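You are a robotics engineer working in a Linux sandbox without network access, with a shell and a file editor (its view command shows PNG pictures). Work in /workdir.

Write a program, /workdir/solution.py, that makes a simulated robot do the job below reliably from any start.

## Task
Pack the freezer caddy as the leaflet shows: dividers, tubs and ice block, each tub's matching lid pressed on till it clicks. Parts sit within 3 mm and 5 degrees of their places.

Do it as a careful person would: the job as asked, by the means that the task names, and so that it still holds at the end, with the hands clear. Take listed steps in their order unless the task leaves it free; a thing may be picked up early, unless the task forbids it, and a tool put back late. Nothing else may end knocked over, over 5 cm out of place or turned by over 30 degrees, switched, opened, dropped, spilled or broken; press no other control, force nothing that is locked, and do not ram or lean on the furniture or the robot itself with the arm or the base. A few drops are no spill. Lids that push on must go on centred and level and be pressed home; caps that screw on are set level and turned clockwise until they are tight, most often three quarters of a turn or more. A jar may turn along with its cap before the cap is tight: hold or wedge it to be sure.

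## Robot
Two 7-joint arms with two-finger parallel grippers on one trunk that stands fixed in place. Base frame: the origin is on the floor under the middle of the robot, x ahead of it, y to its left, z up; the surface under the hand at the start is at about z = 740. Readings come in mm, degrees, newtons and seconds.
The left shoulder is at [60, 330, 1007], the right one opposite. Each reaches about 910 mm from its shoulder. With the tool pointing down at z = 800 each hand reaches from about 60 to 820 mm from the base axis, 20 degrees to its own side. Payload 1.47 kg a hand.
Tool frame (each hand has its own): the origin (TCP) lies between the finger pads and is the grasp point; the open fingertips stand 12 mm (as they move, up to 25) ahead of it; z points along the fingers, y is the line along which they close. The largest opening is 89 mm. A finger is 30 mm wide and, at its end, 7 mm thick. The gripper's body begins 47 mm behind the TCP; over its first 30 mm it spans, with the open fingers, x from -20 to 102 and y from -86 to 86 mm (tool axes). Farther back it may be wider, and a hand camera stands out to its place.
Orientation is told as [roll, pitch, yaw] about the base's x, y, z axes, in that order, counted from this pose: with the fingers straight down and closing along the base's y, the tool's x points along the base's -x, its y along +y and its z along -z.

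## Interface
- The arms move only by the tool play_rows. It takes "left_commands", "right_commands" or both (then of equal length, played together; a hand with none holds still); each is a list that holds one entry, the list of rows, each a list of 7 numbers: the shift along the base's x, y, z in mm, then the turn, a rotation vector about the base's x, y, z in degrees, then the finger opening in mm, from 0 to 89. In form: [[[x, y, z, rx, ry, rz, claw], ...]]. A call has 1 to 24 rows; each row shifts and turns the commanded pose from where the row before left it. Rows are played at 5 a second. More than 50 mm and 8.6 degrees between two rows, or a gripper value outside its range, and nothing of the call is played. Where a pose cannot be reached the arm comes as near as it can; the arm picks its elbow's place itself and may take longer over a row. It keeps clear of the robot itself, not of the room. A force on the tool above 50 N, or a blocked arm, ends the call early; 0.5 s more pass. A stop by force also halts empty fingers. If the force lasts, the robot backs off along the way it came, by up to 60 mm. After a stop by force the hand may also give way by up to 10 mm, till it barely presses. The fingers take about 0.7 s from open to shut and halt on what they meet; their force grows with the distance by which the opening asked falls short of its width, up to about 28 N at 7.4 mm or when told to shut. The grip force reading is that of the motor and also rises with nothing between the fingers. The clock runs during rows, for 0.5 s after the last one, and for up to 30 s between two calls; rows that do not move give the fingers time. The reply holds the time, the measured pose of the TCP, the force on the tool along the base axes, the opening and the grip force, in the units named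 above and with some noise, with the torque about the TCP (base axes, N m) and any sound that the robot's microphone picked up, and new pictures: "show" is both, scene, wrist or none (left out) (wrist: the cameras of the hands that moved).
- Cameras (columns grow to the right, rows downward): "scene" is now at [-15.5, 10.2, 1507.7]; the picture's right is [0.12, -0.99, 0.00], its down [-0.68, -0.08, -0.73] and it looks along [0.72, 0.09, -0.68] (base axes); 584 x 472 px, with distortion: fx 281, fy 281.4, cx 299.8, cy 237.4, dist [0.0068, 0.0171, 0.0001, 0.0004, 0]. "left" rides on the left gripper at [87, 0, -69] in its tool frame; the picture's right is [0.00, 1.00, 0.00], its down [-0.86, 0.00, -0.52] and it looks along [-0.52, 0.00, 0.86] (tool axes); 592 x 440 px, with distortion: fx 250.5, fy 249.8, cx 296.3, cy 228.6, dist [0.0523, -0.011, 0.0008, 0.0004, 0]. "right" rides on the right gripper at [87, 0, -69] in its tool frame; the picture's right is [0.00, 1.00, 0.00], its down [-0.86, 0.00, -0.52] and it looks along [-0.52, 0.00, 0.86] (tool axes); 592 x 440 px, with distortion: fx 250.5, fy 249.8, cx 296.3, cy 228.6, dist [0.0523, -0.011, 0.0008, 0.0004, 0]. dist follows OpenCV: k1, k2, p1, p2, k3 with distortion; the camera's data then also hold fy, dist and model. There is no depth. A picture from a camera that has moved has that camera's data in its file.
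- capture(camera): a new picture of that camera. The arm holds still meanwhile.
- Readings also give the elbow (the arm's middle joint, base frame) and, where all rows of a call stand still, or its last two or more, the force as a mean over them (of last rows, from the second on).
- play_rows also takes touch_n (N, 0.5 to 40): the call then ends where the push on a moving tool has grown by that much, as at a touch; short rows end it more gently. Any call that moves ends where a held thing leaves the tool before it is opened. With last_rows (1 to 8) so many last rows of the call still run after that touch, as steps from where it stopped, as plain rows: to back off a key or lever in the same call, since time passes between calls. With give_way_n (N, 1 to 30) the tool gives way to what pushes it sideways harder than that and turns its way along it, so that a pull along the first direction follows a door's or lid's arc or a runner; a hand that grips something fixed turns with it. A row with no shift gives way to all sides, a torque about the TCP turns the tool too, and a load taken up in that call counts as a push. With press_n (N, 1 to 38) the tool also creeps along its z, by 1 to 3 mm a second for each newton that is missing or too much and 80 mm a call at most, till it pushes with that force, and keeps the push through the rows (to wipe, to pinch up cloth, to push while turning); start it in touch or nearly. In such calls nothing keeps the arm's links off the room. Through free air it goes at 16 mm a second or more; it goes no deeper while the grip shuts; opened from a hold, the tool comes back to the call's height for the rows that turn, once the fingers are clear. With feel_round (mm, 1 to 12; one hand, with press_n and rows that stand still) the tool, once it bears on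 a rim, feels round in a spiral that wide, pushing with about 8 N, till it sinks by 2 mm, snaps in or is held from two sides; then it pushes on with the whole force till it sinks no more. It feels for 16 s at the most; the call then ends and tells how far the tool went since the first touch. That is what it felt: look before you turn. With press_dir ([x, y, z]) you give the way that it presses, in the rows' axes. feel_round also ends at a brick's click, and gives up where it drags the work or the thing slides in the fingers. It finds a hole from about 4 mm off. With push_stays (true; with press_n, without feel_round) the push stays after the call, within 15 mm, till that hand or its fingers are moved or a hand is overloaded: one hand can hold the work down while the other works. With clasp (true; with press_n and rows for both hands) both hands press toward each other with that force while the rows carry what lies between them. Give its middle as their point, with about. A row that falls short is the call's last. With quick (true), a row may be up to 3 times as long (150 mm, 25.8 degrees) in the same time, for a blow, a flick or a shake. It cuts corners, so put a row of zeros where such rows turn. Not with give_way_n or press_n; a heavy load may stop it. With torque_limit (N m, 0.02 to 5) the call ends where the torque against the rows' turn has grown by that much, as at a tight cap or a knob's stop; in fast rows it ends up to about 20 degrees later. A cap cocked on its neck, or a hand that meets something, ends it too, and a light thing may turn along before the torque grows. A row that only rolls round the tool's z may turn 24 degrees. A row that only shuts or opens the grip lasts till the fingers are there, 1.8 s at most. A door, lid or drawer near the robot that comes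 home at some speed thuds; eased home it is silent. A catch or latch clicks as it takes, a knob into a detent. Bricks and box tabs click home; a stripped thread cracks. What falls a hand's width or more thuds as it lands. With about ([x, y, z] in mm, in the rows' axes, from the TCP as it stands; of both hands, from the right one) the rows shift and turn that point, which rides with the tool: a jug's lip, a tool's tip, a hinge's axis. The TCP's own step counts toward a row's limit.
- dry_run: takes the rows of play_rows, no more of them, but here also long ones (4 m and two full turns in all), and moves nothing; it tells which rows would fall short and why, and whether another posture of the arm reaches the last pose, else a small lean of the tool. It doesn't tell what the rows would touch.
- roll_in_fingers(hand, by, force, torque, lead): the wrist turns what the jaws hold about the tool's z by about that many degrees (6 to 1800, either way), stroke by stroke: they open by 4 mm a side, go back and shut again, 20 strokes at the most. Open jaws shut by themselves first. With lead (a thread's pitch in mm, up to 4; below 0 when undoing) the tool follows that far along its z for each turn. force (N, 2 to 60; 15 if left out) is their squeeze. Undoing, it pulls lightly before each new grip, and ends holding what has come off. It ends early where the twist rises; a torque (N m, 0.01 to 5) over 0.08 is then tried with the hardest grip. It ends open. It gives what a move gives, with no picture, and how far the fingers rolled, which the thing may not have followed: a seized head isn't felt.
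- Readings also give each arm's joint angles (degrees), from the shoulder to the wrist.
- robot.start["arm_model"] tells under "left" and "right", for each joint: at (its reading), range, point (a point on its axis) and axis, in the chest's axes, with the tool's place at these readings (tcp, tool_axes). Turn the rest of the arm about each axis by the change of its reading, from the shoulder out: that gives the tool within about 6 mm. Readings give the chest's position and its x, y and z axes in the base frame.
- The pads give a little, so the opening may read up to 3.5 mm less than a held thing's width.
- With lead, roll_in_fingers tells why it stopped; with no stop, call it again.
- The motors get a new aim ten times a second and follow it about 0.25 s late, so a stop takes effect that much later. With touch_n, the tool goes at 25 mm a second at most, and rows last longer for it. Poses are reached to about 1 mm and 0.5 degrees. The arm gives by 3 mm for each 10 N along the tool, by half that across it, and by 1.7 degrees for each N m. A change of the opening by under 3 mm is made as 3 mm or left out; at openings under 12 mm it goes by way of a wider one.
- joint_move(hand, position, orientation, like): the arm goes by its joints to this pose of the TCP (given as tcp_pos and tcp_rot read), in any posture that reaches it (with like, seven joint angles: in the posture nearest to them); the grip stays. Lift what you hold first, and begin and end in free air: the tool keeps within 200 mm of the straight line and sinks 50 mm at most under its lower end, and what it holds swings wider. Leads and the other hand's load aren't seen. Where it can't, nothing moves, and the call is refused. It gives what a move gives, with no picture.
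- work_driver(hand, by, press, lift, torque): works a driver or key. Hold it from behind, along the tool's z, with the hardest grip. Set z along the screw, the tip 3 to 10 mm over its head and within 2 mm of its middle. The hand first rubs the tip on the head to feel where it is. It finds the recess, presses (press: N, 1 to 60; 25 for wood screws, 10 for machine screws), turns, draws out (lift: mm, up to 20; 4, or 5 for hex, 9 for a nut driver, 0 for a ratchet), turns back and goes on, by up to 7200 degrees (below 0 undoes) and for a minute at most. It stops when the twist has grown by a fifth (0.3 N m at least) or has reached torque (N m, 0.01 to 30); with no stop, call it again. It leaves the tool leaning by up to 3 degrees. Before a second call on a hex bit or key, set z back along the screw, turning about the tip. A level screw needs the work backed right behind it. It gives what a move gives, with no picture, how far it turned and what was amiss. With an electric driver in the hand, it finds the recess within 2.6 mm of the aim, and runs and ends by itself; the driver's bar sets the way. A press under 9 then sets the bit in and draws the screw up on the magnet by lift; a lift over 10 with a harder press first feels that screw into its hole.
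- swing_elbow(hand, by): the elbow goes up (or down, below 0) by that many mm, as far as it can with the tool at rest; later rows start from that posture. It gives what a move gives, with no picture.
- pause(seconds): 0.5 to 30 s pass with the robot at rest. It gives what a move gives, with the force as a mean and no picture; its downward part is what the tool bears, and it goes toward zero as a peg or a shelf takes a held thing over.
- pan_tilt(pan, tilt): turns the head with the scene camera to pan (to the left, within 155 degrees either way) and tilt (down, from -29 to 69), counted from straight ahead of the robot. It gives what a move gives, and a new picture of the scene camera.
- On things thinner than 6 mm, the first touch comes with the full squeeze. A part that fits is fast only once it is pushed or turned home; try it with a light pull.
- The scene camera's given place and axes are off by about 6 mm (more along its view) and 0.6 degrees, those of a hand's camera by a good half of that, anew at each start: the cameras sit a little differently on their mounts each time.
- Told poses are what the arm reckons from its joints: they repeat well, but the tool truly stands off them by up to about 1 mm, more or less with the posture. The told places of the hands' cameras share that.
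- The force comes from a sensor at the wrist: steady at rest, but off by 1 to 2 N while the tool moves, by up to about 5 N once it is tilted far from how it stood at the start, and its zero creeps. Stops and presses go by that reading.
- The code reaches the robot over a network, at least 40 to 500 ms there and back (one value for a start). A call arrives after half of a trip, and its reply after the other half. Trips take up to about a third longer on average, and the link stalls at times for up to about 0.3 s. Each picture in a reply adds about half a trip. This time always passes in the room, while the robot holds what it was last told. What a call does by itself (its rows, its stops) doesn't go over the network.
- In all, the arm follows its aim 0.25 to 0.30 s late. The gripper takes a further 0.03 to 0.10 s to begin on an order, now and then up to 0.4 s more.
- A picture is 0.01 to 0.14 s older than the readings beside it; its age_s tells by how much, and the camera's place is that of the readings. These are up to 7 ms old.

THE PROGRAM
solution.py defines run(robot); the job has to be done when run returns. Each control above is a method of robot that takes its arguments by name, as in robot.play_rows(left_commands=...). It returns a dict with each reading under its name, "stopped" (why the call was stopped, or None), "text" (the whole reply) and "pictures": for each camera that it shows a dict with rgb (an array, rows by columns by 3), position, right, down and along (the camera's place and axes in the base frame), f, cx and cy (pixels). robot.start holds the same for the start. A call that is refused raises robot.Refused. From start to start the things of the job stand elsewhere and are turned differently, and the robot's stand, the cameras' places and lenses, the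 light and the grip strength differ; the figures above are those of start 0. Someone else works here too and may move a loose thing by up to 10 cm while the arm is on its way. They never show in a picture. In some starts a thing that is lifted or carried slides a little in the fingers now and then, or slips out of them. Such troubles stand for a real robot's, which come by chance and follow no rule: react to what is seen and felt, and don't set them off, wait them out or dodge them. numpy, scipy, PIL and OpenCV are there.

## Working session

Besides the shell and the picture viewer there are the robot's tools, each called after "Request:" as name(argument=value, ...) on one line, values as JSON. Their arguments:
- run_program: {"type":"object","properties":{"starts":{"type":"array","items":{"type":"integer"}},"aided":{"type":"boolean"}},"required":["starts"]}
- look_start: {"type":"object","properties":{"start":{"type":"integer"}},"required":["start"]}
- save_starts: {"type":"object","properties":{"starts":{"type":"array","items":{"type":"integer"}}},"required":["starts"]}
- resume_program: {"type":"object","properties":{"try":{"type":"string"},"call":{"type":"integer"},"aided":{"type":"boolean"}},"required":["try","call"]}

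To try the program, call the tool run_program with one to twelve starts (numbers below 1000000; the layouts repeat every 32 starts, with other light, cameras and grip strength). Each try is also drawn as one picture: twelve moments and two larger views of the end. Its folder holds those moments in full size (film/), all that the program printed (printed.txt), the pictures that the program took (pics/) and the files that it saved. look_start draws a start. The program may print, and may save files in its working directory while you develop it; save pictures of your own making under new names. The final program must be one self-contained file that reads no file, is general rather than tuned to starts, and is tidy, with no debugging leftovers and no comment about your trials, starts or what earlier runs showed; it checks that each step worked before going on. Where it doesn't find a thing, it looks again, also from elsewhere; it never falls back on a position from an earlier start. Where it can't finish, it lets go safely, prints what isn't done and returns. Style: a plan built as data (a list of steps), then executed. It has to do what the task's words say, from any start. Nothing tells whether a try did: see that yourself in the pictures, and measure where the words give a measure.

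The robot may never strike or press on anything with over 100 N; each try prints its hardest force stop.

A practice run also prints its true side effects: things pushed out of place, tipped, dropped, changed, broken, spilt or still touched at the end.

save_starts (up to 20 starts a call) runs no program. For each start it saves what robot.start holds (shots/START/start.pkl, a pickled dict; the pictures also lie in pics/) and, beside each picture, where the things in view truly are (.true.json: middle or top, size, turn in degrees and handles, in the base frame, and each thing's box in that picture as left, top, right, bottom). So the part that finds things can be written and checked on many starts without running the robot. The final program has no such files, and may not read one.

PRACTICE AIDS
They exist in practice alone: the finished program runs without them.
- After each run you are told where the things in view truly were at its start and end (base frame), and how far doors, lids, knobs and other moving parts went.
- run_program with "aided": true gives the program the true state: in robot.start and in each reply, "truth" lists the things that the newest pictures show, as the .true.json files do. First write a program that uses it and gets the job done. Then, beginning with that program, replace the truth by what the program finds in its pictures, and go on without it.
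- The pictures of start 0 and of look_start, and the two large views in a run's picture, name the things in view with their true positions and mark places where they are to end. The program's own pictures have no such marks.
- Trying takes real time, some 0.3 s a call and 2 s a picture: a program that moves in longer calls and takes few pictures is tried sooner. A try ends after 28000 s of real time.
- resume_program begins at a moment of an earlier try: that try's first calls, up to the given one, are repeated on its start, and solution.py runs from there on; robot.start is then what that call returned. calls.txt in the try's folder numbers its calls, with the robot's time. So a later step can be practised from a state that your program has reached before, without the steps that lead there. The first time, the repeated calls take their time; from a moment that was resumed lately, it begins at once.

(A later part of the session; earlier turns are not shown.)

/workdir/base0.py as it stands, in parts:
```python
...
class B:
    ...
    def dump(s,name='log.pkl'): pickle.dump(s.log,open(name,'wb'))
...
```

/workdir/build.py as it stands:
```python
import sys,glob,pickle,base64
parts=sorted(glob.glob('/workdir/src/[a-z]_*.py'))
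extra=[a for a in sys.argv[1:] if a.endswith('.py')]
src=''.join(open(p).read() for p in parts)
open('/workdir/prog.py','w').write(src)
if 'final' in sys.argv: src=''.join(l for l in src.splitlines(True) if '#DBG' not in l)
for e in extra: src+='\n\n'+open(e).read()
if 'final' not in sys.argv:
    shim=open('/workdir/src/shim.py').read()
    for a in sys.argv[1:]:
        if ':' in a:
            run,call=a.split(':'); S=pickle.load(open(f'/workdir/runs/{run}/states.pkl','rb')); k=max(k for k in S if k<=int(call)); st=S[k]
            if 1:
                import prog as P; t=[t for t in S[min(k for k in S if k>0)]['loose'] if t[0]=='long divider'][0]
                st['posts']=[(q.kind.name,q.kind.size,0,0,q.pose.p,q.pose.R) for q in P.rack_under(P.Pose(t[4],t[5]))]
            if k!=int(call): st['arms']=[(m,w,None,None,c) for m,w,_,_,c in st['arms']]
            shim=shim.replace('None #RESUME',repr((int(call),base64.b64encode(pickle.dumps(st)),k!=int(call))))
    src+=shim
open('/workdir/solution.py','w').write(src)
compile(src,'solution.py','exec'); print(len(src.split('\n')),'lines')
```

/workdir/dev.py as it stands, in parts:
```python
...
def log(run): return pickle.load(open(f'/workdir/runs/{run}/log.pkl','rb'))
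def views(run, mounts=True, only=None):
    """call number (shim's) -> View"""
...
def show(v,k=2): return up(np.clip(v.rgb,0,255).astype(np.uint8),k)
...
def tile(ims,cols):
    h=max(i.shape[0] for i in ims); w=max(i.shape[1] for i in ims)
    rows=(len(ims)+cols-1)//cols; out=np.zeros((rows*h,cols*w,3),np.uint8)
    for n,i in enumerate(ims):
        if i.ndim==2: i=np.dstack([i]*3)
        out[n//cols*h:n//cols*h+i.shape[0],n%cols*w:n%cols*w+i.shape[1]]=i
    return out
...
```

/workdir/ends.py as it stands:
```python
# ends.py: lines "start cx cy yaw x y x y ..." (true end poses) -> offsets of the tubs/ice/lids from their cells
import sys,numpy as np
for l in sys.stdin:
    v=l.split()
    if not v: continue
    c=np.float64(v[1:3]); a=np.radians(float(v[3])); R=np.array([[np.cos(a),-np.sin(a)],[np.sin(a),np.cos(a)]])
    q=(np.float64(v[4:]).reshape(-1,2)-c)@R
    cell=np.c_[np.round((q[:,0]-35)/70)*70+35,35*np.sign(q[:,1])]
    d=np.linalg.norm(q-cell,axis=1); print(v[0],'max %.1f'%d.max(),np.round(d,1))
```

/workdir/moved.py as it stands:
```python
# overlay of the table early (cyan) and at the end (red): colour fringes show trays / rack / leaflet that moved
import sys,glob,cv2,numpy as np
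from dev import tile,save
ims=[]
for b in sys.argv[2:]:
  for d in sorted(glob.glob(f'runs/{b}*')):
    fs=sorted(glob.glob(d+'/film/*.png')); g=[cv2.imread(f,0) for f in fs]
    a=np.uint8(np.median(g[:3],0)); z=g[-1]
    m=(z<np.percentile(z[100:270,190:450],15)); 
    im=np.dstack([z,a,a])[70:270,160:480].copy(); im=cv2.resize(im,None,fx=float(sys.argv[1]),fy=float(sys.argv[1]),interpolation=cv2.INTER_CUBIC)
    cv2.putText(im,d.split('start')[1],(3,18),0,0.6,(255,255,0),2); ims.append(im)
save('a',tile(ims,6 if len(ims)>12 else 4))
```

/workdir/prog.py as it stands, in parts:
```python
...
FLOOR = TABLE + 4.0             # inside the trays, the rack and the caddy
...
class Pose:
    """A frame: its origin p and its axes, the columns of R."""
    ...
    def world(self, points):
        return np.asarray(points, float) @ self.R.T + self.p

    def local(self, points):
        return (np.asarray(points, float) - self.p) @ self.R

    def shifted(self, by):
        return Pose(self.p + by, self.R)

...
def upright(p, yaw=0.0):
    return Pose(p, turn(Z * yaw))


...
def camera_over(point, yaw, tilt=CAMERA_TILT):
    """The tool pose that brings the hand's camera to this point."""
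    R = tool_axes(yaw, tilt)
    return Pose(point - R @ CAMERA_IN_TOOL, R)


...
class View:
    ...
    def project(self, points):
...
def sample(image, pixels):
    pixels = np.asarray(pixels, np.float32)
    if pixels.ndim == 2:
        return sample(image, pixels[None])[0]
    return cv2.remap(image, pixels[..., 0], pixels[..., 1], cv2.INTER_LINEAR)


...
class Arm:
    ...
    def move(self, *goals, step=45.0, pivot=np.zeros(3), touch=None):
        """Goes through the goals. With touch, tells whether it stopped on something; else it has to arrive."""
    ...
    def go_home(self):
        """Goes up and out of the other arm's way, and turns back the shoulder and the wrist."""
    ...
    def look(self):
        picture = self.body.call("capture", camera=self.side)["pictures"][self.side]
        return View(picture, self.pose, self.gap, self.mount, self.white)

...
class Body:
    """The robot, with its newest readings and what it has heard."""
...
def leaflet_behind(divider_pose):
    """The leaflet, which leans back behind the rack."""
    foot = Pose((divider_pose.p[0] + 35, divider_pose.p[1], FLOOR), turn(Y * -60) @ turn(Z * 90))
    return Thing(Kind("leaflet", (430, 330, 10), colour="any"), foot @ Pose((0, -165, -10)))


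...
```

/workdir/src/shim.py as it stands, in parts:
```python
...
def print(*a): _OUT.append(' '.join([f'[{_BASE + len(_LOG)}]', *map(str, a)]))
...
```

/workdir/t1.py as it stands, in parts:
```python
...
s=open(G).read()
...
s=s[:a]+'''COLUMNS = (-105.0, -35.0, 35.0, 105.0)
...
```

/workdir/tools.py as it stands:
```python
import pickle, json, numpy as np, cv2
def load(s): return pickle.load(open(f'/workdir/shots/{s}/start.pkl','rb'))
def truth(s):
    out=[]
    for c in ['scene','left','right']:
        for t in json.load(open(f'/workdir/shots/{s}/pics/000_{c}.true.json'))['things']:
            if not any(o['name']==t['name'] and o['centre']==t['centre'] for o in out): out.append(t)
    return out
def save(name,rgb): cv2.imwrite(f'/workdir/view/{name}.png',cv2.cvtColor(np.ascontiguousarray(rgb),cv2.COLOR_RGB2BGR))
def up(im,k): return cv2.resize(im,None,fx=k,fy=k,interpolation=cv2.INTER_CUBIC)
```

Request:
run_program(starts=[90,91,92,93,94,95,96,97,98,99,132,133])

```text
start 90: the program ran to its end; ended at 990 s after 566 calls; force stops 0; side effects: none; picture: runs/035_start90/film.png
truly, at the start (base frame, mm): freezer caddy middle [523.0, -5.0, 758.0], turned 93.0 degrees; long divider middle [787.0, 1.0, 762.0], turned -87.0 degrees; short divider middle [711.0, 76.0, 762.0], turned -87.0 degrees; short divider middle [719.0, -80.0, 762.0], turned -87.0 degrees; short divider middle [755.0, -78.0, 762.0], turned -87.0 degrees; frozen tomato tub middle [663.0, 331.0, 772.0], turned -93.0 degrees; frozen tomato tub middle [575.0, 426.0, 772.0], turned -93.0 degrees; frozen tomato tub middle [757.0, 261.0, 772.0], turned -38.0 degrees; frozen broth tub middle [571.0, 335.0, 772.0], turned -93.0 degrees; frozen spinach tub middle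 [670.0, 254.0, 772.0], turned -102.0 degrees; frozen spinach tub middle [781.0, 351.0, 772.0], turned -28.0 degrees; frozen broth tub middle [668.0, 421.0, 772.0], turned -93.0 degrees; ice block middle [564.0, 256.0, 776.0], turned -68.0 degrees; tub lid middle [567.0, -403.0, 750.0], turned -90.0 degrees; tub lid middle [660.0, -221.0, 750.0], turned -90.0 degrees; tub lid middle [755.0, -258.0, 750.0], turned 53.0 degrees
truly, at the end (base frame, mm): freezer caddy middle [525.0, -6.0, 758.0], turned 93.0 degrees; long divider middle [525.0, -6.0, 762.0], turned -87.0 degrees; short divider middle [525.0, -6.0, 762.0], turned 3.0 degrees; short divider middle [522.0, 64.0, 762.0], turned -177.0 degrees; short divider middle [528.0, -76.0, 762.0], turned -177.0 degrees; frozen tomato tub middle [562.0, -38.0, 772.0], turned 180.0 degrees; frozen tomato tub middle [559.0, 30.0, 772.0], turned 144.0 degrees; frozen tomato tub middle [555.0, 100.0, 772.0], turned -65.0 degrees; frozen broth tub middle [491.0, -43.0, 772.0], turned -100.0 degrees; frozen spinach tub middle [485.0, 97.0, 772.0], turned -135.0 degrees; frozen spinach tub middle [488.0, 27.0, 772.0], turned -66.0 degrees; frozen broth tub middle [566.0, -108.0, 772.0], turned 136.0 degrees; ice block middle [495.0, -113.0, 776.0], turned -87.0 degrees; tub lid middle [562.0, -38.0, 798.0], turned -81.0 degrees; tub lid middle [555.0, 100.0, 798.0], turned 31.0 degrees; tub lid middle [559.0, 30.0, 798.0], turned 100.0 degrees
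1 troubles; [566] The caddy is packed.

start 91: the program ran to its end; ended at 854 s after 530 calls; force stops 0; side effects: none; picture: runs/035_start91/film.png
truly, at the start (base frame, mm): freezer caddy middle [482.0, 4.0, 758.0], turned 14.0 degrees; long divider middle [746.0, 0.0, 762.0], turned -90.0 degrees; short divider middle [674.0, 78.0, 762.0], turned -90.0 degrees; short divider middle [674.0, -78.0, 762.0], turned -90.0 degrees; short divider middle [710.0, -78.0, 762.0], turned -90.0 degrees; frozen tomato tub middle [601.0, 334.0, 772.0], turned -95.0 degrees; frozen tomato tub middle [516.0, 432.0, 772.0], turned -95.0 degrees; frozen tomato tub middle [713.0, 285.0, 772.0], turned -102.0 degrees; frozen broth tub middle [508.0, 341.0, 772.0], turned -95.0 degrees; frozen spinach tub middle [640.0, 262.0, 772.0], turned 175.0 degrees; frozen spinach tub middle [719.0, 384.0, 772.0], turned 64.0 degrees; frozen broth tub middle [608.0, 424.0, 772.0], turned -95.0 degrees; ice block middle [501.0, 250.0, 776.0], turned -95.0 degrees; tub lid middle [524.0, -396.0, 750.0], turned -89.0 degrees; tub lid middle [679.0, -210.0, 750.0], turned 73.0 degrees; tub lid middle [709.0, -303.0, 750.0], turned -89.0 degrees
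truly, at the end (base frame, mm): freezer caddy middle [483.0, 4.0, 758.0], turned 14.0 degrees; long divider middle [483.0, 4.0, 762.0], turned 14.0 degrees; short divider middle [551.0, 20.0, 762.0], turned -76.0 degrees; short divider middle [415.0, -13.0, 762.0], turned -76.0 degrees; short divider middle [483.0, 4.0, 762.0], turned -76.0 degrees; frozen tomato tub middle [526.0, -22.0, 772.0], turned -55.0 degrees; frozen tomato tub middle [457.0, -38.0, 772.0], turned -65.0 degrees; frozen tomato tub middle [593.0, -7.0, 772.0], turned 148.0 degrees; frozen broth tub middle [439.0, 30.0, 772.0], turned -131.0 degrees; frozen spinach tub middle [509.0, 45.0, 772.0], turned 149.0 degrees; frozen spinach tub middle [576.0, 62.0, 772.0], turned -57.0 degrees; frozen broth tub middle [389.0, -55.0, 772.0], turned -51.0 degrees; ice block middle [373.0, 12.0, 776.0], turned -167.0 degrees; tub lid middle [457.0, -38.0, 798.0], turned -160.0 degrees; tub lid middle [526.0, -22.0, 798.0], turned 33.0 degrees; tub lid middle [593.0, -7.0, 798.0], turned -55.0 degrees
0 troubles; [530] The caddy is packed.

start 92: the program ran to its end; ended at 954 s after 568 calls; force stops 0; side effects: none; picture: runs/035_start92/film.png
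truly, at the start (base frame, mm): freezer caddy middle [546.0, -61.0, 758.0], turned -86.0 degrees; long divider middle [791.0, -36.0, 762.0], turned -92.0 degrees; short divider middle [721.0, 45.0, 762.0], turned -92.0 degrees; short divider middle [716.0, -111.0, 762.0], turned -92.0 degrees; short divider middle [752.0, -112.0, 762.0], turned -92.0 degrees; frozen tomato tub middle [707.0, 269.0, 772.0], turned 5.0 degrees; frozen tomato tub middle [581.0, 365.0, 772.0], turned 14.0 degrees; frozen tomato tub middle [745.0, 187.0, 772.0], turned -94.0 degrees; frozen broth tub middle [565.0, 290.0, 772.0], turned -94.0 degrees; frozen spinach tub middle [658.0, 176.0, 772.0], turned -148.0 degrees; frozen spinach tub middle [757.0, 369.0, 772.0], turned -94.0 degrees; frozen broth tub middle [664.0, 375.0, 772.0], turned -94.0 degrees; ice block middle [559.0, 199.0, 776.0], turned -94.0 degrees; tub lid middle [536.0, -455.0, 750.0], turned -90.0 degrees; tub lid middle [629.0, -274.0, 750.0], turned -90.0 degrees; tub lid middle [740.0, -289.0, 750.0], turned -88.0 degrees
truly, at the end (base frame, mm): freezer caddy middle [549.0, -59.0, 758.0], turned -85.0 degrees; long divider middle [549.0, -59.0, 762.0], turned -85.0 degrees; short divider middle [549.0, -60.0, 762.0], turned 5.0 degrees; short divider middle [543.0, 11.0, 762.0], turned -175.0 degrees; short divider middle [554.0, -129.0, 762.0], turned -175.0 degrees; frozen tomato tub middle [575.0, 47.0, 772.0], turned -20.0 degrees; frozen tomato tub middle [588.0, -91.0, 772.0], turned -107.0 degrees; frozen tomato tub middle [580.0, -23.0, 772.0], turned 156.0 degrees; frozen broth tub middle [516.0, -97.0, 772.0], turned -129.0 degrees; frozen spinach tub middle [511.0, -28.0, 772.0], turned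 -174.0 degrees; frozen spinach tub middle [506.0, 43.0, 772.0], turned -133.0 degrees; frozen broth tub middle [591.0, -163.0, 772.0], turned -173.0 degrees; ice block middle [523.0, -167.0, 776.0], turned -85.0 degrees; tub lid middle [588.0, -91.0, 798.0], turned -81.0 degrees; tub lid middle [575.0, 47.0, 798.0], turned -111.0 degrees; tub lid middle [580.0, -23.0, 798.0], turned -39.0 degrees
1 troubles; [568] The caddy is packed.

start 93: the program ran to its end; ended at 1111 s after 650 calls; force stops 0; side effects: none; picture: runs/035_start93/film.png
truly, at the start (base frame, mm): freezer caddy middle [582.0, 29.0, 758.0], turned -92.0 degrees; long divider middle [779.0, 39.0, 762.0], turned -91.0 degrees; short divider middle [708.0, 118.0, 762.0], turned -91.0 degrees; short divider middle [705.0, -38.0, 762.0], turned -91.0 degrees; short divider middle [741.0, -39.0, 762.0], turned -91.0 degrees; frozen tomato tub middle [685.0, 363.0, 772.0], turned 76.0 degrees; frozen tomato tub middle [588.0, 432.0, 772.0], turned 89.0 degrees; frozen tomato tub middle [777.0, 294.0, 772.0], turned -83.0 degrees; frozen broth tub middle [567.0, 362.0, 772.0], turned -90.0 degrees; frozen spinach tub middle [660.0, 271.0, 772.0], turned -90.0 degrees; frozen spinach tub middle [771.0, 386.0, 772.0], turned 172.0 degrees; frozen broth tub middle [660.0, 453.0, 772.0], turned -90.0 degrees; ice block middle [567.0, 271.0, 776.0], turned -90.0 degrees; tub lid middle [770.0, -178.0, 750.0], turned -170.0 degrees; tub lid middle [660.0, -185.0, 750.0], turned -91.0 degrees; tub lid middle [757.0, -265.0, 750.0], turned -81.0 degrees
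truly, at the end (base frame, mm): freezer caddy middle [583.0, 27.0, 758.0], turned -92.0 degrees; long divider middle [583.0, 28.0, 762.0], turned -92.0 degrees; short divider middle [587.0, 97.0, 762.0], turned -2.0 degrees; short divider middle [584.0, 28.0, 762.0], turned 178.0 degrees; short divider middle [580.0, -42.0, 762.0], turned 177.0 degrees; frozen tomato tub middle [619.0, 60.0, 772.0], turned -44.0 degrees; frozen tomato tub middle [617.0, -9.0, 772.0], turned -48.0 degrees; frozen tomato tub middle [622.0, 131.0, 772.0], turned -116.0 degrees; frozen broth tub middle [548.0, -6.0, 772.0], turned -132.0 degrees; frozen spinach tub middle [552.0, 133.0, 772.0], turned -124.0 degrees; frozen spinach tub middle [548.0, 64.0, 772.0], turned 132.0 degrees; frozen broth tub middle [614.0, -77.0, 772.0], turned 142.0 degrees; ice block middle [544.0, -76.0, 776.0], turned -93.0 degrees; tub lid middle [617.0, -9.0, 798.0], turned -57.0 degrees; tub lid middle [619.0, 60.0, 798.0], turned -119.0 degrees; tub lid middle [622.0, 131.0, 798.0], turned -48.0 degrees
2 troubles; [650] The caddy is packed.

start 94: the program ran to its end; ended at 1251 s after 681 calls; force stops 0; side effects: none; picture: runs/035_start94/film.png
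truly, at the start (base frame, mm): freezer caddy middle [518.0, 154.0, 758.0], turned -101.0 degrees; long divider middle [731.0, 145.0, 762.0], turned -88.0 degrees; short divider middle [655.0, 220.0, 762.0], turned -88.0 degrees; short divider middle [662.0, 64.0, 762.0], turned -88.0 degrees; short divider middle [698.0, 65.0, 762.0], turned -88.0 degrees; frozen tomato tub middle [610.0, 462.0, 772.0], turned -90.0 degrees; frozen tomato tub middle [517.0, 553.0, 772.0], turned -90.0 degrees; frozen tomato tub middle [604.0, 378.0, 772.0], turned 112.0 degrees; frozen broth tub middle [517.0, 462.0, 772.0], turned -90.0 degrees; frozen spinach tub middle [716.0, 456.0, 772.0], turned 46.0 degrees; frozen spinach tub middle [703.0, 553.0, 772.0], turned -90.0 degrees; frozen broth tub middle [610.0, 553.0, 772.0], turned -90.0 degrees; ice block middle [517.0, 371.0, 776.0], turned -90.0 degrees; tub lid middle [491.0, -267.0, 750.0], turned -100.0 degrees; tub lid middle [684.0, -267.0, 750.0], turned 23.0 degrees; tub lid middle [702.0, -136.0, 750.0], turned -8.0 degrees
truly, at the end (base frame, mm): freezer caddy middle [521.0, 155.0, 758.0], turned -100.0 degrees; long divider middle [521.0, 155.0, 762.0], turned -100.0 degrees; short divider middle [508.0, 86.0, 762.0], turned -10.0 degrees; short divider middle [534.0, 224.0, 762.0], turned -10.0 degrees; short divider middle [521.0, 155.0, 762.0], turned -11.0 degrees; frozen tomato tub middle [562.0, 183.0, 772.0], turned -156.0 degrees; frozen tomato tub middle [576.0, 251.0, 772.0], turned -151.0 degrees; frozen tomato tub middle [550.0, 114.0, 772.0], turned -21.0 degrees; frozen broth tub middle [482.0, 127.0, 772.0], turned 159.0 degrees; frozen spinach tub middle [494.0, 196.0, 772.0], turned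 -10.0 degrees; frozen spinach tub middle [506.0, 265.0, 772.0], turned -102.0 degrees; frozen broth tub middle [536.0, 45.0, 772.0], turned 123.0 degrees; ice block middle [469.0, 58.0, 776.0], turned -100.0 degrees; tub lid middle [550.0, 114.0, 798.0], turned -90.0 degrees; tub lid middle [563.0, 183.0, 799.0], turned 72.0 degrees; tub lid middle [576.0, 251.0, 798.0], turned 66.0 degrees
3 troubles; [681] The caddy is packed.

start 95: the program ran to its end; ended at 932 s after 524 calls; force stops 0; side effects: none; picture: runs/035_start95/film.png
truly, at the start (base frame, mm): freezer caddy middle [517.0, -81.0, 758.0], turned -89.0 degrees; long divider middle [745.0, -40.0, 762.0], turned -87.0 degrees; short divider middle [669.0, 34.0, 762.0], turned -87.0 degrees; short divider middle [677.0, -121.0, 762.0], turned -87.0 degrees; short divider middle [713.0, -120.0, 762.0], turned -87.0 degrees; frozen tomato tub middle [606.0, 278.0, 772.0], turned -84.0 degrees; frozen tomato tub middle [534.0, 357.0, 772.0], turned 28.0 degrees; frozen tomato tub middle [703.0, 394.0, 772.0], turned 15.0 degrees; frozen broth tub middle [505.0, 272.0, 772.0], turned -169.0 degrees; frozen spinach tub middle [615.0, 188.0, 772.0], turned -84.0 degrees; frozen spinach tub middle [682.0, 309.0, 772.0], turned 49.0 degrees; frozen broth tub middle [706.0, 208.0, 772.0], turned -95.0 degrees; ice block middle [522.0, 179.0, 776.0], turned -84.0 degrees; tub lid middle [532.0, -504.0, 750.0], turned 55.0 degrees; tub lid middle [581.0, -308.0, 750.0], turned -85.0 degrees; tub lid middle [702.0, -447.0, 750.0], turned -173.0 degrees
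truly, at the end (base frame, mm): freezer caddy middle [519.0, -80.0, 758.0], turned -89.0 degrees; long divider middle [519.0, -80.0, 762.0], turned -89.0 degrees; short divider middle [518.0, -10.0, 762.0], turned -179.0 degrees; short divider middle [519.0, -80.0, 762.0], turned -179.0 degrees; short divider middle [521.0, -150.0, 762.0], turned -179.0 degrees; frozen tomato tub middle [552.0, -45.0, 772.0], turned 156.0 degrees; frozen tomato tub middle [555.0, -115.0, 772.0], turned -91.0 degrees; frozen tomato tub middle [552.0, 26.0, 772.0], turned -22.0 degrees; frozen broth tub middle [484.0, -116.0, 772.0], turned 152.0 degrees; frozen spinach tub middle [485.0, -46.0, 772.0], turned -112.0 degrees; frozen spinach tub middle [483.0, 23.0, 772.0], turned 11.0 degrees; frozen broth tub middle [557.0, -186.0, 772.0], turned 161.0 degrees; ice block middle [487.0, -185.0, 776.0], turned -179.0 degrees; tub lid middle [552.0, -45.0, 798.0], turned -164.0 degrees; tub lid middle [555.0, -115.0, 798.0], turned 31.0 degrees; tub lid middle [552.0, 26.0, 798.0], turned -126.0 degrees
0 troubles; [524] The caddy is packed.

start 96: the program ran to its end; ended at 1037 s after 562 calls; force stops 0; side effects: none; picture: runs/035_start96/film.png
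truly, at the start (base frame, mm): freezer caddy middle [584.0, 62.0, 758.0], turned -89.0 degrees; long divider middle [785.0, 57.0, 762.0], turned -84.0 degrees; short divider middle [706.0, 127.0, 762.0], turned -84.0 degrees; short divider middle [721.0, -28.0, 762.0], turned -84.0 degrees; short divider middle [757.0, -25.0, 762.0], turned -84.0 degrees; frozen tomato tub middle [672.0, 365.0, 772.0], turned -90.0 degrees; frozen tomato tub middle [589.0, 456.0, 772.0], turned 0.0 degrees; frozen tomato tub middle [781.0, 257.0, 772.0], turned 4.0 degrees; frozen broth tub middle [579.0, 366.0, 772.0], turned -90.0 degrees; frozen spinach tub middle [671.0, 274.0, 772.0], turned -90.0 degrees; frozen spinach tub middle [768.0, 374.0, 772.0], turned 65.0 degrees; frozen broth tub middle [702.0, 469.0, 772.0], turned -119.0 degrees; ice block middle [566.0, 277.0, 776.0], turned -16.0 degrees; tub lid middle [741.0, -348.0, 750.0], turned -60.0 degrees; tub lid middle [734.0, -178.0, 750.0], turned 27.0 degrees; tub lid middle [745.0, -261.0, 750.0], turned -91.0 degrees
truly, at the end (base frame, mm): freezer caddy middle [585.0, 62.0, 758.0], turned -89.0 degrees; long divider middle [585.0, 61.0, 762.0], turned -89.0 degrees; short divider middle [584.0, 131.0, 762.0], turned 1.0 degrees; short divider middle [585.0, 62.0, 762.0], turned -179.0 degrees; short divider middle [586.0, -8.0, 762.0], turned 1.0 degrees; frozen tomato tub middle [621.0, 27.0, 772.0], turned 154.0 degrees; frozen tomato tub middle [619.0, 97.0, 772.0], turned -130.0 degrees; frozen tomato tub middle [617.0, 167.0, 772.0], turned -24.0 degrees; frozen broth tub middle [550.0, 24.0, 772.0], turned -126.0 degrees; frozen spinach tub middle [550.0, 165.0, 772.0], turned -124.0 degrees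; frozen spinach tub middle [549.0, 96.0, 772.0], turned 26.0 degrees; frozen broth tub middle [621.0, -45.0, 772.0], turned 108.0 degrees; ice block middle [552.0, -45.0, 776.0], turned -89.0 degrees; tub lid middle [621.0, 27.0, 798.0], turned -44.0 degrees; tub lid middle [619.0, 97.0, 798.0], turned 17.0 degrees; tub lid middle [617.0, 167.0, 798.0], turned -39.0 degrees
0 troubles; [562] The caddy is packed.

start 97: the program ran to its end; ended at 931 s after 583 calls; force stops 0; side effects: none; picture: runs/035_start97/film.png
truly, at the start (base frame, mm): freezer caddy middle [567.0, -40.0, 758.0], turned -83.0 degrees; long divider middle [791.0, -43.0, 762.0], turned -91.0 degrees; short divider middle [719.0, 35.0, 762.0], turned -91.0 degrees; short divider middle [718.0, -121.0, 762.0], turned -91.0 degrees; short divider middle [754.0, -121.0, 762.0], turned -91.0 degrees; frozen tomato tub middle [685.0, 267.0, 772.0], turned -92.0 degrees; frozen tomato tub middle [574.0, 364.0, 772.0], turned -90.0 degrees; frozen tomato tub middle [760.0, 181.0, 772.0], turned -90.0 degrees; frozen broth tub middle [574.0, 273.0, 772.0], turned -90.0 degrees; frozen spinach tub middle [667.0, 182.0, 772.0], turned -90.0 degrees; frozen spinach tub middle [664.0, 371.0, 772.0], turned 104.0 degrees; frozen broth tub middle [777.0, 281.0, 772.0], turned 59.0 degrees; ice block middle [574.0, 182.0, 776.0], turned -90.0 degrees; tub lid middle [534.0, -488.0, 750.0], turned -91.0 degrees; tub lid middle [713.0, -336.0, 750.0], turned -173.0 degrees; tub lid middle [726.0, -468.0, 750.0], turned 138.0 degrees
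truly, at the end (base frame, mm): freezer caddy middle [572.0, -39.0, 758.0], turned -83.0 degrees; long divider middle [572.0, -39.0, 762.0], turned -83.0 degrees; short divider middle [572.0, -39.0, 762.0], turned 7.0 degrees; short divider middle [564.0, 31.0, 762.0], turned -173.0 degrees; short divider middle [581.0, -108.0, 762.0], turned -173.0 degrees; frozen tomato tub middle [595.0, 70.0, 772.0], turned -115.0 degrees; frozen tomato tub middle [612.0, -70.0, 772.0], turned 156.0 degrees; frozen tomato tub middle [603.0, 1.0, 772.0], turned 162.0 degrees; frozen broth tub middle [541.0, -79.0, 772.0], turned -123.0 degrees; frozen spinach tub middle [526.0, 61.0, 772.0], turned -108.0 degrees; frozen spinach tub middle [535.0, -7.0, 772.0], turned 69.0 degrees; frozen broth tub middle [620.0, -139.0, 772.0], turned 24.0 degrees; ice block middle [551.0, -147.0, 776.0], turned -83.0 degrees; tub lid middle [612.0, -70.0, 798.0], turned 35.0 degrees; tub lid middle [595.0, 70.0, 798.0], turned -120.0 degrees; tub lid middle [603.0, 1.0, 798.0], turned -155.0 degrees
0 troubles; [583] The caddy is packed.

start 98: the program ran to its end; ended at 867 s after 518 calls; force stops 0; side effects: none; picture: runs/035_start98/film.png
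truly, at the start (base frame, mm): freezer caddy middle [527.0, 95.0, 758.0], turned 170.0 degrees; long divider middle [796.0, 100.0, 762.0], turned -90.0 degrees; short divider middle [724.0, 178.0, 762.0], turned -90.0 degrees; short divider middle [724.0, 22.0, 762.0], turned -90.0 degrees; short divider middle [760.0, 22.0, 762.0], turned -90.0 degrees; frozen tomato tub middle [660.0, 412.0, 772.0], turned -90.0 degrees; frozen tomato tub middle [567.0, 503.0, 772.0], turned -90.0 degrees; frozen tomato tub middle [756.0, 403.0, 772.0], turned 144.0 degrees; frozen broth tub middle [567.0, 412.0, 772.0], turned -90.0 degrees; frozen spinach tub middle [655.0, 311.0, 772.0], turned 90.0 degrees; frozen spinach tub middle [772.0, 493.0, 772.0], turned 171.0 degrees; frozen broth tub middle [660.0, 503.0, 772.0], turned -90.0 degrees; ice block middle [567.0, 321.0, 776.0], turned -90.0 degrees; tub lid middle [561.0, -308.0, 750.0], turned -87.0 degrees; tub lid middle [646.0, -122.0, 750.0], turned -87.0 degrees; tub lid middle [726.0, -179.0, 750.0], turned -79.0 degrees
truly, at the end (base frame, mm): freezer caddy middle [529.0, 95.0, 758.0], turned 170.0 degrees; long divider middle [528.0, 95.0, 762.0], turned -10.0 degrees; short divider middle [460.0, 107.0, 762.0], turned -100.0 degrees; short divider middle [529.0, 95.0, 762.0], turned -100.0 degrees; short divider middle [598.0, 83.0, 762.0], turned -100.0 degrees; frozen tomato tub middle [570.0, 123.0, 772.0], turned -142.0 degrees; frozen tomato tub middle [431.0, 148.0, 772.0], turned -158.0 degrees; frozen tomato tub middle [500.0, 134.0, 772.0], turned 105.0 degrees; frozen broth tub middle [557.0, 54.0, 772.0], turned -155.0 degrees; frozen spinach tub middle [419.0, 77.0, 772.0], turned 134.0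 degrees; frozen spinach tub middle [490.0, 67.0, 772.0], turned 106.0 degrees; frozen broth tub middle [638.0, 111.0, 772.0], turned -152.0 degrees; ice block middle [627.0, 42.0, 776.0], turned -100.0 degrees; tub lid middle [570.0, 123.0, 798.0], turned -121.0 degrees; tub lid middle [431.0, 148.0, 798.0], turned -2.0 degrees; tub lid middle [500.0, 134.0, 798.0], turned -64.0 degrees
0 troubles; [518] The caddy is packed.

start 99: the program ran to its end; ended at 973 s after 556 calls; force stops 0; side effects: none; picture: runs/035_start99/film.png
truly, at the start (base frame, mm): freezer caddy middle [543.0, 56.0, 758.0], turned -82.0 degrees; long divider middle [781.0, 50.0, 762.0], turned -94.0 degrees; short divider middle [714.0, 132.0, 762.0], turned -94.0 degrees; short divider middle [704.0, -23.0, 762.0], turned -94.0 degrees; short divider middle [740.0, -26.0, 762.0], turned -94.0 degrees; frozen tomato tub middle [706.0, 349.0, 772.0], turned -139.0 degrees; frozen tomato tub middle [567.0, 453.0, 772.0], turned -90.0 degrees; frozen tomato tub middle [753.0, 271.0, 772.0], turned -90.0 degrees; frozen broth tub middle [611.0, 369.0, 772.0], turned -108.0 degrees; frozen spinach tub middle [660.0, 271.0, 772.0], turned -90.0 degrees; frozen spinach tub middle [753.0, 453.0, 772.0], turned -90.0 degrees; frozen broth tub middle [660.0, 453.0, 772.0], turned -90.0 degrees; ice block middle [567.0, 271.0, 776.0], turned -90.0 degrees; tub lid middle [552.0, -363.0, 750.0], turned -91.0 degrees; tub lid middle [564.0, -188.0, 750.0], turned 28.0 degrees; tub lid middle [748.0, -355.0, 750.0], turned -5.0 degrees
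truly, at the end (base frame, mm): freezer caddy middle [544.0, 56.0, 758.0], turned -82.0 degrees; long divider middle [544.0, 56.0, 762.0], turned -82.0 degrees; short divider middle [544.0, 56.0, 762.0], turned 8.0 degrees; short divider middle [534.0, 126.0, 762.0], turned -172.0 degrees; short divider middle [553.0, -13.0, 762.0], turned -172.0 degrees; frozen tomato tub middle [564.0, 164.0, 772.0], turned -112.0 degrees; frozen broth tub middle [592.0, -44.0, 772.0], turned 131.0 degrees; frozen spinach tub middle [495.0, 155.0, 772.0], turned -118.0 degrees; frozen spinach tub middle [505.0, 85.0, 772.0], turned -130.0 degrees; frozen broth tub middle [514.0, 16.0, 772.0], turned -132.0 degrees; ice block middle [524.0, -52.0, 776.0], turned -83.0 degrees; tub lid middle [573.0, 95.0, 798.0], turned -78.0 degrees; tub lid middle [564.0, 164.0, 798.0], turned 11.0 degrees; tub lid middle [583.0, 26.0, 798.0], turned 33.0 degrees; tub lid middle [514.0, 16.0, 798.0], turned 42.0 degrees; tub lid middle [505.0, 85.0, 798.0], turned 25.0 degrees
1 troubles; [556] The caddy is packed.

start 132: the program ran to its end; ended at 852 s after 529 calls; force stops 0; side effects: none; picture: runs/035_start132/film.png
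truly, at the start (base frame, mm): freezer caddy middle [587.0, 159.0, 758.0], turned -95.0 degrees; long divider middle [784.0, 139.0, 762.0], turned -90.0 degrees; short divider middle [711.0, 217.0, 762.0], turned -90.0 degrees; short divider middle [712.0, 61.0, 762.0], turned -90.0 degrees; short divider middle [748.0, 61.0, 762.0], turned -90.0 degrees; frozen tomato tub middle [669.0, 470.0, 772.0], turned -90.0 degrees; frozen tomato tub middle [576.0, 562.0, 772.0], turned -90.0 degrees; frozen tomato tub middle [741.0, 440.0, 772.0], turned -10.0 degrees; frozen broth tub middle [576.0, 471.0, 772.0], turned -90.0 degrees; frozen spinach tub middle [668.0, 379.0, 772.0], turned -90.0 degrees; frozen spinach tub middle [780.0, 529.0, 772.0], turned 61.0 degrees; frozen broth tub middle [669.0, 561.0, 772.0], turned -90.0 degrees; ice block middle [575.0, 380.0, 776.0], turned -90.0 degrees; tub lid middle [566.0, -293.0, 750.0], turned -82.0 degrees; tub lid middle [744.0, -85.0, 750.0], turned 57.0 degrees; tub lid middle [738.0, -178.0, 750.0], turned -82.0 degrees
truly, at the end (base frame, mm): freezer caddy middle [590.0, 158.0, 758.0], turned -95.0 degrees; long divider middle [591.0, 158.0, 762.0], turned -95.0 degrees; short divider middle [597.0, 227.0, 762.0], turned -5.0 degrees; short divider middle [590.0, 157.0, 762.0], turned -5.0 degrees; short divider middle [584.0, 88.0, 762.0], turned -5.0 degrees; frozen tomato tub middle [622.0, 119.0, 772.0], turned 134.0 degrees; frozen tomato tub middle [629.0, 188.0, 772.0], turned 124.0 degrees; frozen tomato tub middle [636.0, 260.0, 772.0], turned -60.0 degrees; frozen broth tub middle [616.0, 50.0, 772.0], turned 135.0 degrees; frozen spinach tub middle [565.0, 265.0, 772.0], turned -142.0 degrees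; frozen spinach tub middle [560.0, 196.0, 772.0], turned 1.0 degrees; frozen broth tub middle [551.0, 125.0, 772.0], turned -151.0 degrees; ice block middle [547.0, 57.0, 776.0], turned -96.0 degrees; tub lid middle [629.0, 188.0, 798.0], turned -88.0 degrees; tub lid middle [622.0, 119.0, 798.0], turned 134.0 degrees; tub lid middle [636.0, 260.0, 798.0], turned -7.0 degrees
0 troubles; [529] The caddy is packed.

start 133: the program ran to its end; ended at 1218 s after 690 calls; force stops 0; side effects: none; picture: runs/035_start133/film.png
truly, at the start (base frame, mm): freezer caddy middle [585.0, 1.0, 758.0], turned -92.0 degrees; long divider middle [792.0, 1.0, 762.0], turned -94.0 degrees; short divider middle [725.0, 84.0, 762.0], turned -94.0 degrees; short divider middle [715.0, -72.0, 762.0], turned -94.0 degrees; short divider middle [751.0, -74.0, 762.0], turned -94.0 degrees; frozen tomato tub middle [663.0, 313.0, 772.0], turned -90.0 degrees; frozen tomato tub middle [571.0, 404.0, 772.0], turned -90.0 degrees; frozen tomato tub middle [778.0, 230.0, 772.0], turned 44.0 degrees; frozen broth tub middle [570.0, 313.0, 772.0], turned -90.0 degrees; frozen spinach tub middle [663.0, 222.0, 772.0], turned -90.0 degrees; frozen spinach tub middle [762.0, 318.0, 772.0], turned -19.0 degrees; frozen broth tub middle [754.0, 394.0, 772.0], turned 4.0 degrees; ice block middle [567.0, 235.0, 776.0], turned 21.0 degrees; tub lid middle [555.0, -403.0, 750.0], turned -90.0 degrees; tub lid middle [648.0, -222.0, 750.0], turned -90.0 degrees; tub lid middle [738.0, -265.0, 750.0], turned 1.0 degrees
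truly, at the end (base frame, mm): freezer caddy middle [588.0, 2.0, 758.0], turned -92.0 degrees; long divider middle [589.0, 3.0, 762.0], turned -92.0 degrees; short divider middle [588.0, 2.0, 762.0], turned -2.0 degrees; short divider middle [590.0, 72.0, 762.0], turned 178.0 degrees; short divider middle [587.0, -67.0, 762.0], turned 179.0 degrees; frozen tomato tub middle [625.0, 37.0, 772.0], turned 156.0 degrees; frozen tomato tub middle [623.0, -33.0, 772.0], turned 143.0 degrees; frozen tomato tub middle [626.0, 105.0, 772.0], turned 14.0 degrees; frozen broth tub middle [552.0, -31.0, 772.0], turned -96.0 degrees; frozen spinach tub middle [557.0, 107.0, 772.0], turned -123.0 degrees; frozen spinach tub middle [555.0, 39.0, 772.0], turned 168.0 degrees; frozen broth tub middle [621.0, -104.0, 772.0], turned -66.0 degrees; ice block middle [552.0, -101.0, 776.0], turned -3.0 degrees; tub lid middle [623.0, -33.0, 798.0], turned -86.0 degrees; tub lid middle [625.0, 37.0, 798.0], turned -114.0 degrees; tub lid middle [626.0, 105.0, 799.0], turned 34.0 degrees
3 troubles; [690] The caddy is packed.
```

```bash
cd /workdir && python3 ends.py <<'E'
90 525 -6 93 562 -38 559 30 555 100 491 -43 485 97 488 27 566 -108 495 -113
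91 483 4 14 526 -22 457 -38 593 -7 439 30 509 45 576 62 389 -55 373 12
92 549 -59 -85 575 47 588 -91 580 -23 516 -97 511 -28 506 43 591 -163 523 -167
93 583 27 -92 619 60 617 -9 622 131 548 -6 552 133 548 64 614 -77 544 -76
94 521 155 -100 562 183 576 251 550 114 482 127 494 196 506 265 536 45 469 58
95 519 -80 -89 552 -45 555 -115 552 26 484 -116 485 -46 483 23 557 -186 487 -185
96 585 62 -89 621 27 619 97 617 167 550 24 550 165 549 96 621 -45 552 -45
97 572 -39 -83 595 70 612 -70 603 1 541 -79 526 61 535 -7 620 -139 551 -147
98 529 95 170 570 123 431 148 500 134 557 54 419 77 490 67 638 111 627 42
99 544 56 -82 564 164 592 -44 495 155 505 85 514 16 524 -52 573 95 583 26
132 590 158 -95 622 119 629 188 636 260 616 50 565 265 560 196 551 125 547 57
133 588 2 -92 625 37 623 -33 626 105 552 -31 557 107 555 39 621 -104 552 -101
E
grep "Trouble with" runs/035*/out.txt | sed 's/runs.035_//; s/.out.txt//; s/ at -*[0-9]*, -*[0-9]* mm from the caddy.s middle//' | cut -c1-150; python3 moved.py 1.2 035
```

```text
90 max 1.2 [1.1 1.2 0.9 0.9 0.4 0.2 1.2 0.6]
91 max 2.5 [0.8 0.7 2.5 1.7 1.5 1.4 0.7 0.7]
92 max 3.2 [1.7 1.1 2.1 1.2 0.8 1.1 3.2 0.5]
93 max 2.2 [0.8 0.3 0.5 1.4 0.4 1.5 2.2 0.8]
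94 max 2.7 [0.6 2.7 0.8 1.6 1.5 1.3 1.3 0.8]
95 max 2.0 [1.5 0.7 0.4 0.7 1.7 1.6 2.  1.3]
96 max 2.8 [0.7 0.7 1.3 2.5 2.3 0.6 2.8 1.4]
97 max 2.5 [1.2 1.1 1.1 1.1 1.5 2.5 0.5 1.1]
98 max 1.8 [0.6 0.7 1.7 0.6 1.8 1.6 0.5 0.7]
99 max 1.6 [0.9 1.6 0.3 1.  0.5 0.9 1.  0.6]
132 max 2.1 [1.1 2.1 2.  0.5 1.  1.8 1.6 1.2]
133 max 2.7 [1.5 1.7 1.  0.8 1.2 1.1 1.7 2.7]
start133:[353] Trouble with the spinach tub: the left arm was stopped in row 5 (left hand): the held thing left the tool; the commanded pose is now th
start133:[406] Trouble with the spinach tub: the left arm was stopped in row 5 (left hand): the held thing left the tool; the commanded pose is now th
start133:[594] Trouble with the ice block: the left arm was stopped in row 5 (left hand): the held thing left the tool; the commanded pose is now the 
start90:[248] Trouble with the red lid: the fingers met something beside the red lid
start92:[391] Trouble with the broth tub: the broth tub is not where it was
start93:[105] Trouble with the short divider: the short divider does not lie in the fingers as it should
start93:[175] Trouble with the short divider: the right arm was stopped in row 5 (right hand): the held thing left the tool; the commanded pose is now
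start94:[102] Trouble with the long divider: the long divider does not go into its place
start94:[243] Trouble with the tomato tub: the left arm was stopped in row 5 (left hand): the held thing left the tool; the commanded pose is now the 
start94:[455] Trouble with the spinach tub: the left arm was stopped in row 5 (left hand): the held thing left the tool; the commanded pose is now the
start99:[411] Trouble with the green lid: the green lid is not where it was
```

View /workdir/view/a.png

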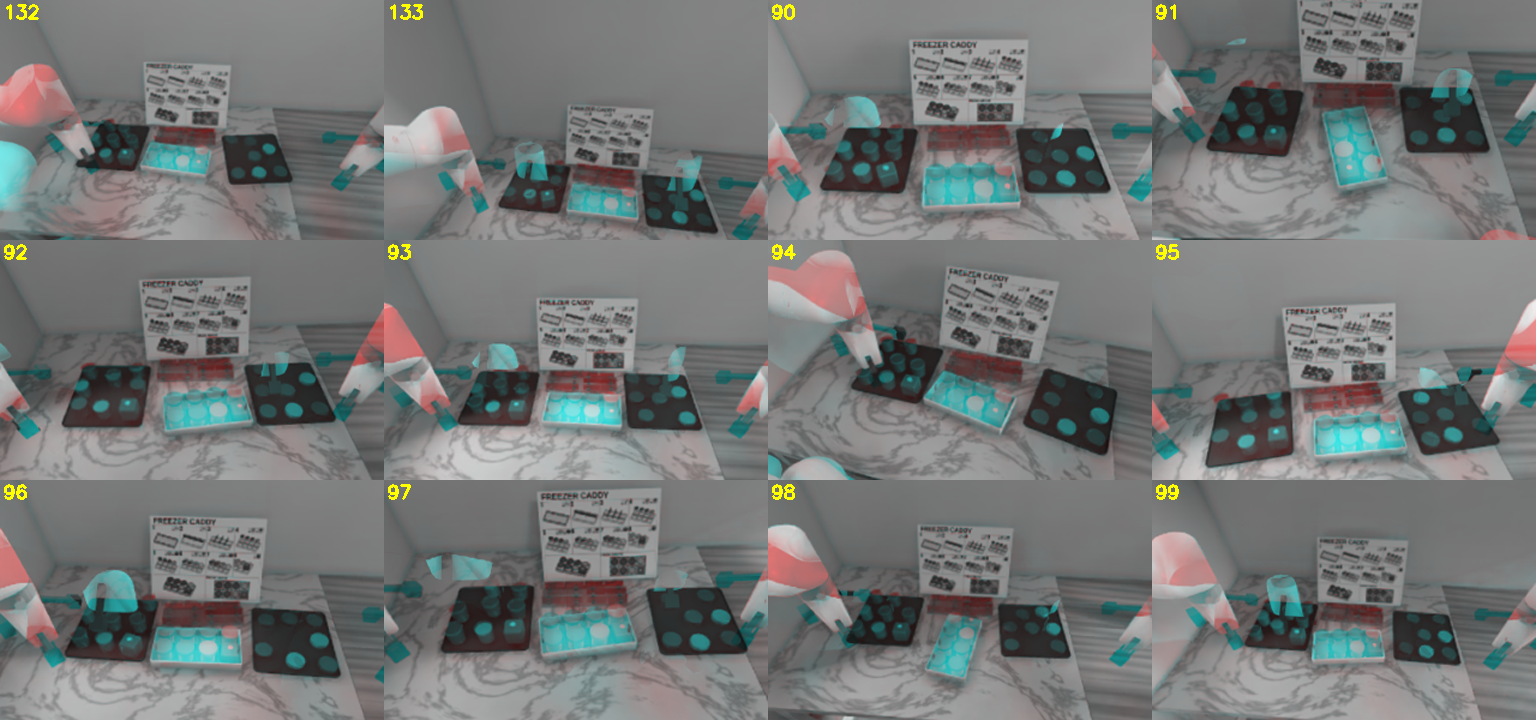

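```bash
cd /workdir && cat > m53.py <<'E'
from dev import *
import pickle
best=[]
for run in sorted(glob.glob('runs/035*')):
    run=run.split('/')[1]
    S=pickle.load(open(f'runs/{run}/states.pkl','rb'))
    st=[s for s in S.values() if s['leaflet']][0]
    name,size,_,_,p,R=st['leaflet']; pose=Pose(p,R)
    c=pose.world([(215-x/3,-165+y/3,10) for x,y in ((700,690),(1150,690),(1150,945),(700,945))])
    L=log(run); acc={}
    for i,(n,k,e) in enumerate(L):
        if e['pictures'] and i>40:
            pic=e['pictures'][k['camera']]; cam=Pose(pic['position'],np.c_[pic['right'],pic['down'],pic['along']])
            q=cam.local(c); px=q[:,:2]/q[:,2:]*pic['f']+(pic['cx'],pic['cy'])
            if (q[:,2]>0).all() and (px>20).all() and (px<(570,420)).all():
                best.append((cv2.contourArea(np.float32(px)),run,i+1,pose))
best.sort(key=lambda e:-e[0]); ims=[]
for a,run,n,pose in best[:40]:
    v=views(run,only=[n])[n]
    uu,vv=np.meshgrid(215-np.arange(670,1180,.5)/3,-165+np.arange(660,975,.5)/3)
    px=v.project(pose.world(np.dstack([uu,vv,np.full(uu.shape,10.0)])))
    if (sample(v.free,px)>0).mean()>0.97: ims.append(np.uint8(np.clip(sample(v.rgb,px),0,255))); print(int(a),run,n)
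pickle.dump(ims,open('leaf.pkl','wb')); save('a',cv2.resize(tile(ims[:6],3),None,fx=.5,fy=.5,interpolation=cv2.INTER_AREA))
E
python3 m53.py | head -20
```

```text
6599 035_start90 273
5141 035_start90 275
```

View /workdir/view/a.png

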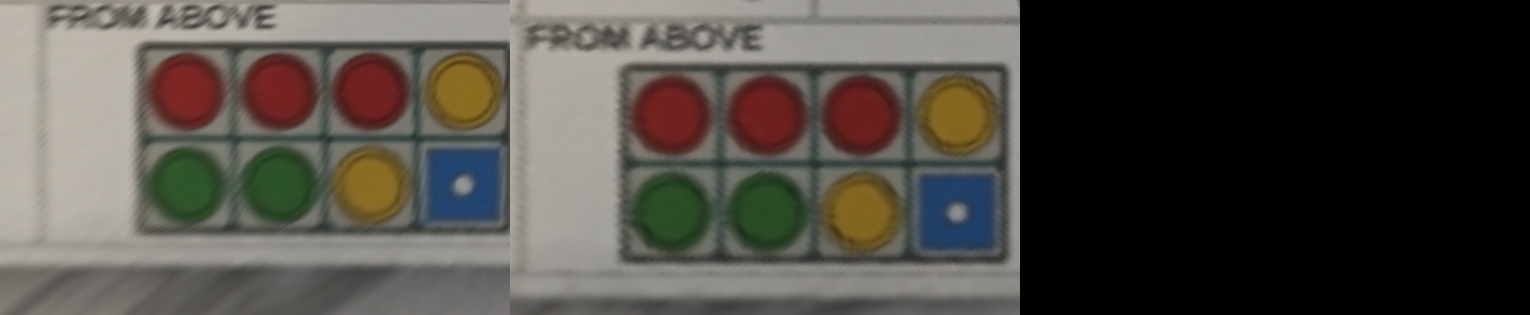

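```bash
cd /workdir && cat > exp13.py <<'E'
def run(robot):
    body = Body(robot); arm = body.right
    body.left.go_home()
    pose = leaflet_behind(upright((787, 1, FLOOR), -87)).pose
    panel = pose.world((-93, 107, 10)); normal = pose.R[:, 2] * np.sign(pose.R[2, 2])
    print(panel, normal)
    for d, dy, dz, yaw, tilt in ((200, 0, 20, 0, -20), (170, 0, 15, 0, -22), (170, 15, 25, 0, -20), (170, -15, 20, 0, -24)):
        goal = camera_over(panel + d * normal + (0, dy, dz), yaw, tilt)
        try: arm.move(goal.shifted((-60, 0, 60)), goal)
        except Trouble as t: print(t)
        arm.look(); print(arm.pose.p)
E
python3 build.py exp13.py
```

```text
1992 lines
```

Request:
run_program(starts=[90], aided=true)

```text
start 90: the program ran to its end; ended at 18 s after 9 calls; force stops 0; side effects: none; picture: runs/036_start90/film.png
truly, at the start (base frame, mm): freezer caddy middle [523.0, -5.0, 758.0], turned 93.0 degrees; long divider middle [787.0, 1.0, 762.0], turned -87.0 degrees; short divider middle [711.0, 76.0, 762.0], turned -87.0 degrees; short divider middle [719.0, -80.0, 762.0], turned -87.0 degrees; short divider middle [755.0, -78.0, 762.0], turned -87.0 degrees; frozen tomato tub middle [663.0, 331.0, 772.0], turned -93.0 degrees; frozen tomato tub middle [575.0, 426.0, 772.0], turned -93.0 degrees; frozen tomato tub middle [757.0, 261.0, 772.0], turned -38.0 degrees; frozen broth tub middle [571.0, 335.0, 772.0], turned -93.0 degrees; frozen spinach tub middle [670.0, 254.0, 772.0], turned -102.0 degrees; frozen spinach tub middle [781.0, 351.0, 772.0], turned -28.0 degrees; frozen broth tub middle [668.0, 421.0, 772.0], turned -93.0 degrees; ice block middle [564.0, 256.0, 776.0], turned -68.0 degrees; tub lid middle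 [567.0, -403.0, 750.0], turned -90.0 degrees; tub lid middle [660.0, -221.0, 750.0], turned -90.0 degrees; tub lid middle [755.0, -258.0, 750.0], turned 53.0 degrees
truly, at the end (base frame, mm): freezer caddy middle [523.0, -5.0, 758.0], turned 93.0 degrees; long divider middle [787.0, 1.0, 762.0], turned -87.0 degrees; short divider middle [711.0, 76.0, 762.0], turned -87.0 degrees; short divider middle [719.0, -80.0, 762.0], turned -87.0 degrees; short divider middle [755.0, -78.0, 762.0], turned -87.0 degrees; frozen tomato tub middle [663.0, 331.0, 772.0], turned -93.0 degrees; frozen tomato tub middle [575.0, 426.0, 772.0], turned -93.0 degrees; frozen tomato tub middle [757.0, 261.0, 772.0], turned -38.0 degrees; frozen broth tub middle [571.0, 335.0, 772.0], turned -93.0 degrees; frozen spinach tub middle [670.0, 254.0, 772.0], turned -102.0 degrees; frozen spinach tub middle [781.0, 351.0, 772.0], turned -28.0 degrees; frozen broth tub middle [668.0, 421.0, 772.0], turned -93.0 degrees; ice block middle [564.0, 256.0, 776.0], turned -68.0 degrees; tub lid middle [660.0, -221.0, 750.0], turned -90.0 degrees; tub lid middle [755.0, -258.0, 750.0], turned 53.0 degrees; tub lid middle [675.0, -403.0, 750.0], turned 157.0 degrees
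0 troubles;
```

```bash
cd /workdir && cat runs/036_start90/out.txt; python3 - <<'E'
from dev import *
V=views('036_start90')
save('a',tile([show(v,1) for v in V.values()],2))
E
```

```text
[1] [851.   -92.   794.23] [-0.87  0.    0.5 ]
[3] [782.8 -92.8 878.3]
[5] [809.8 -92.  862.4]
[7] [809.5 -77.2 869.3]
[9] [ 811.8 -106.7  871.7]
```

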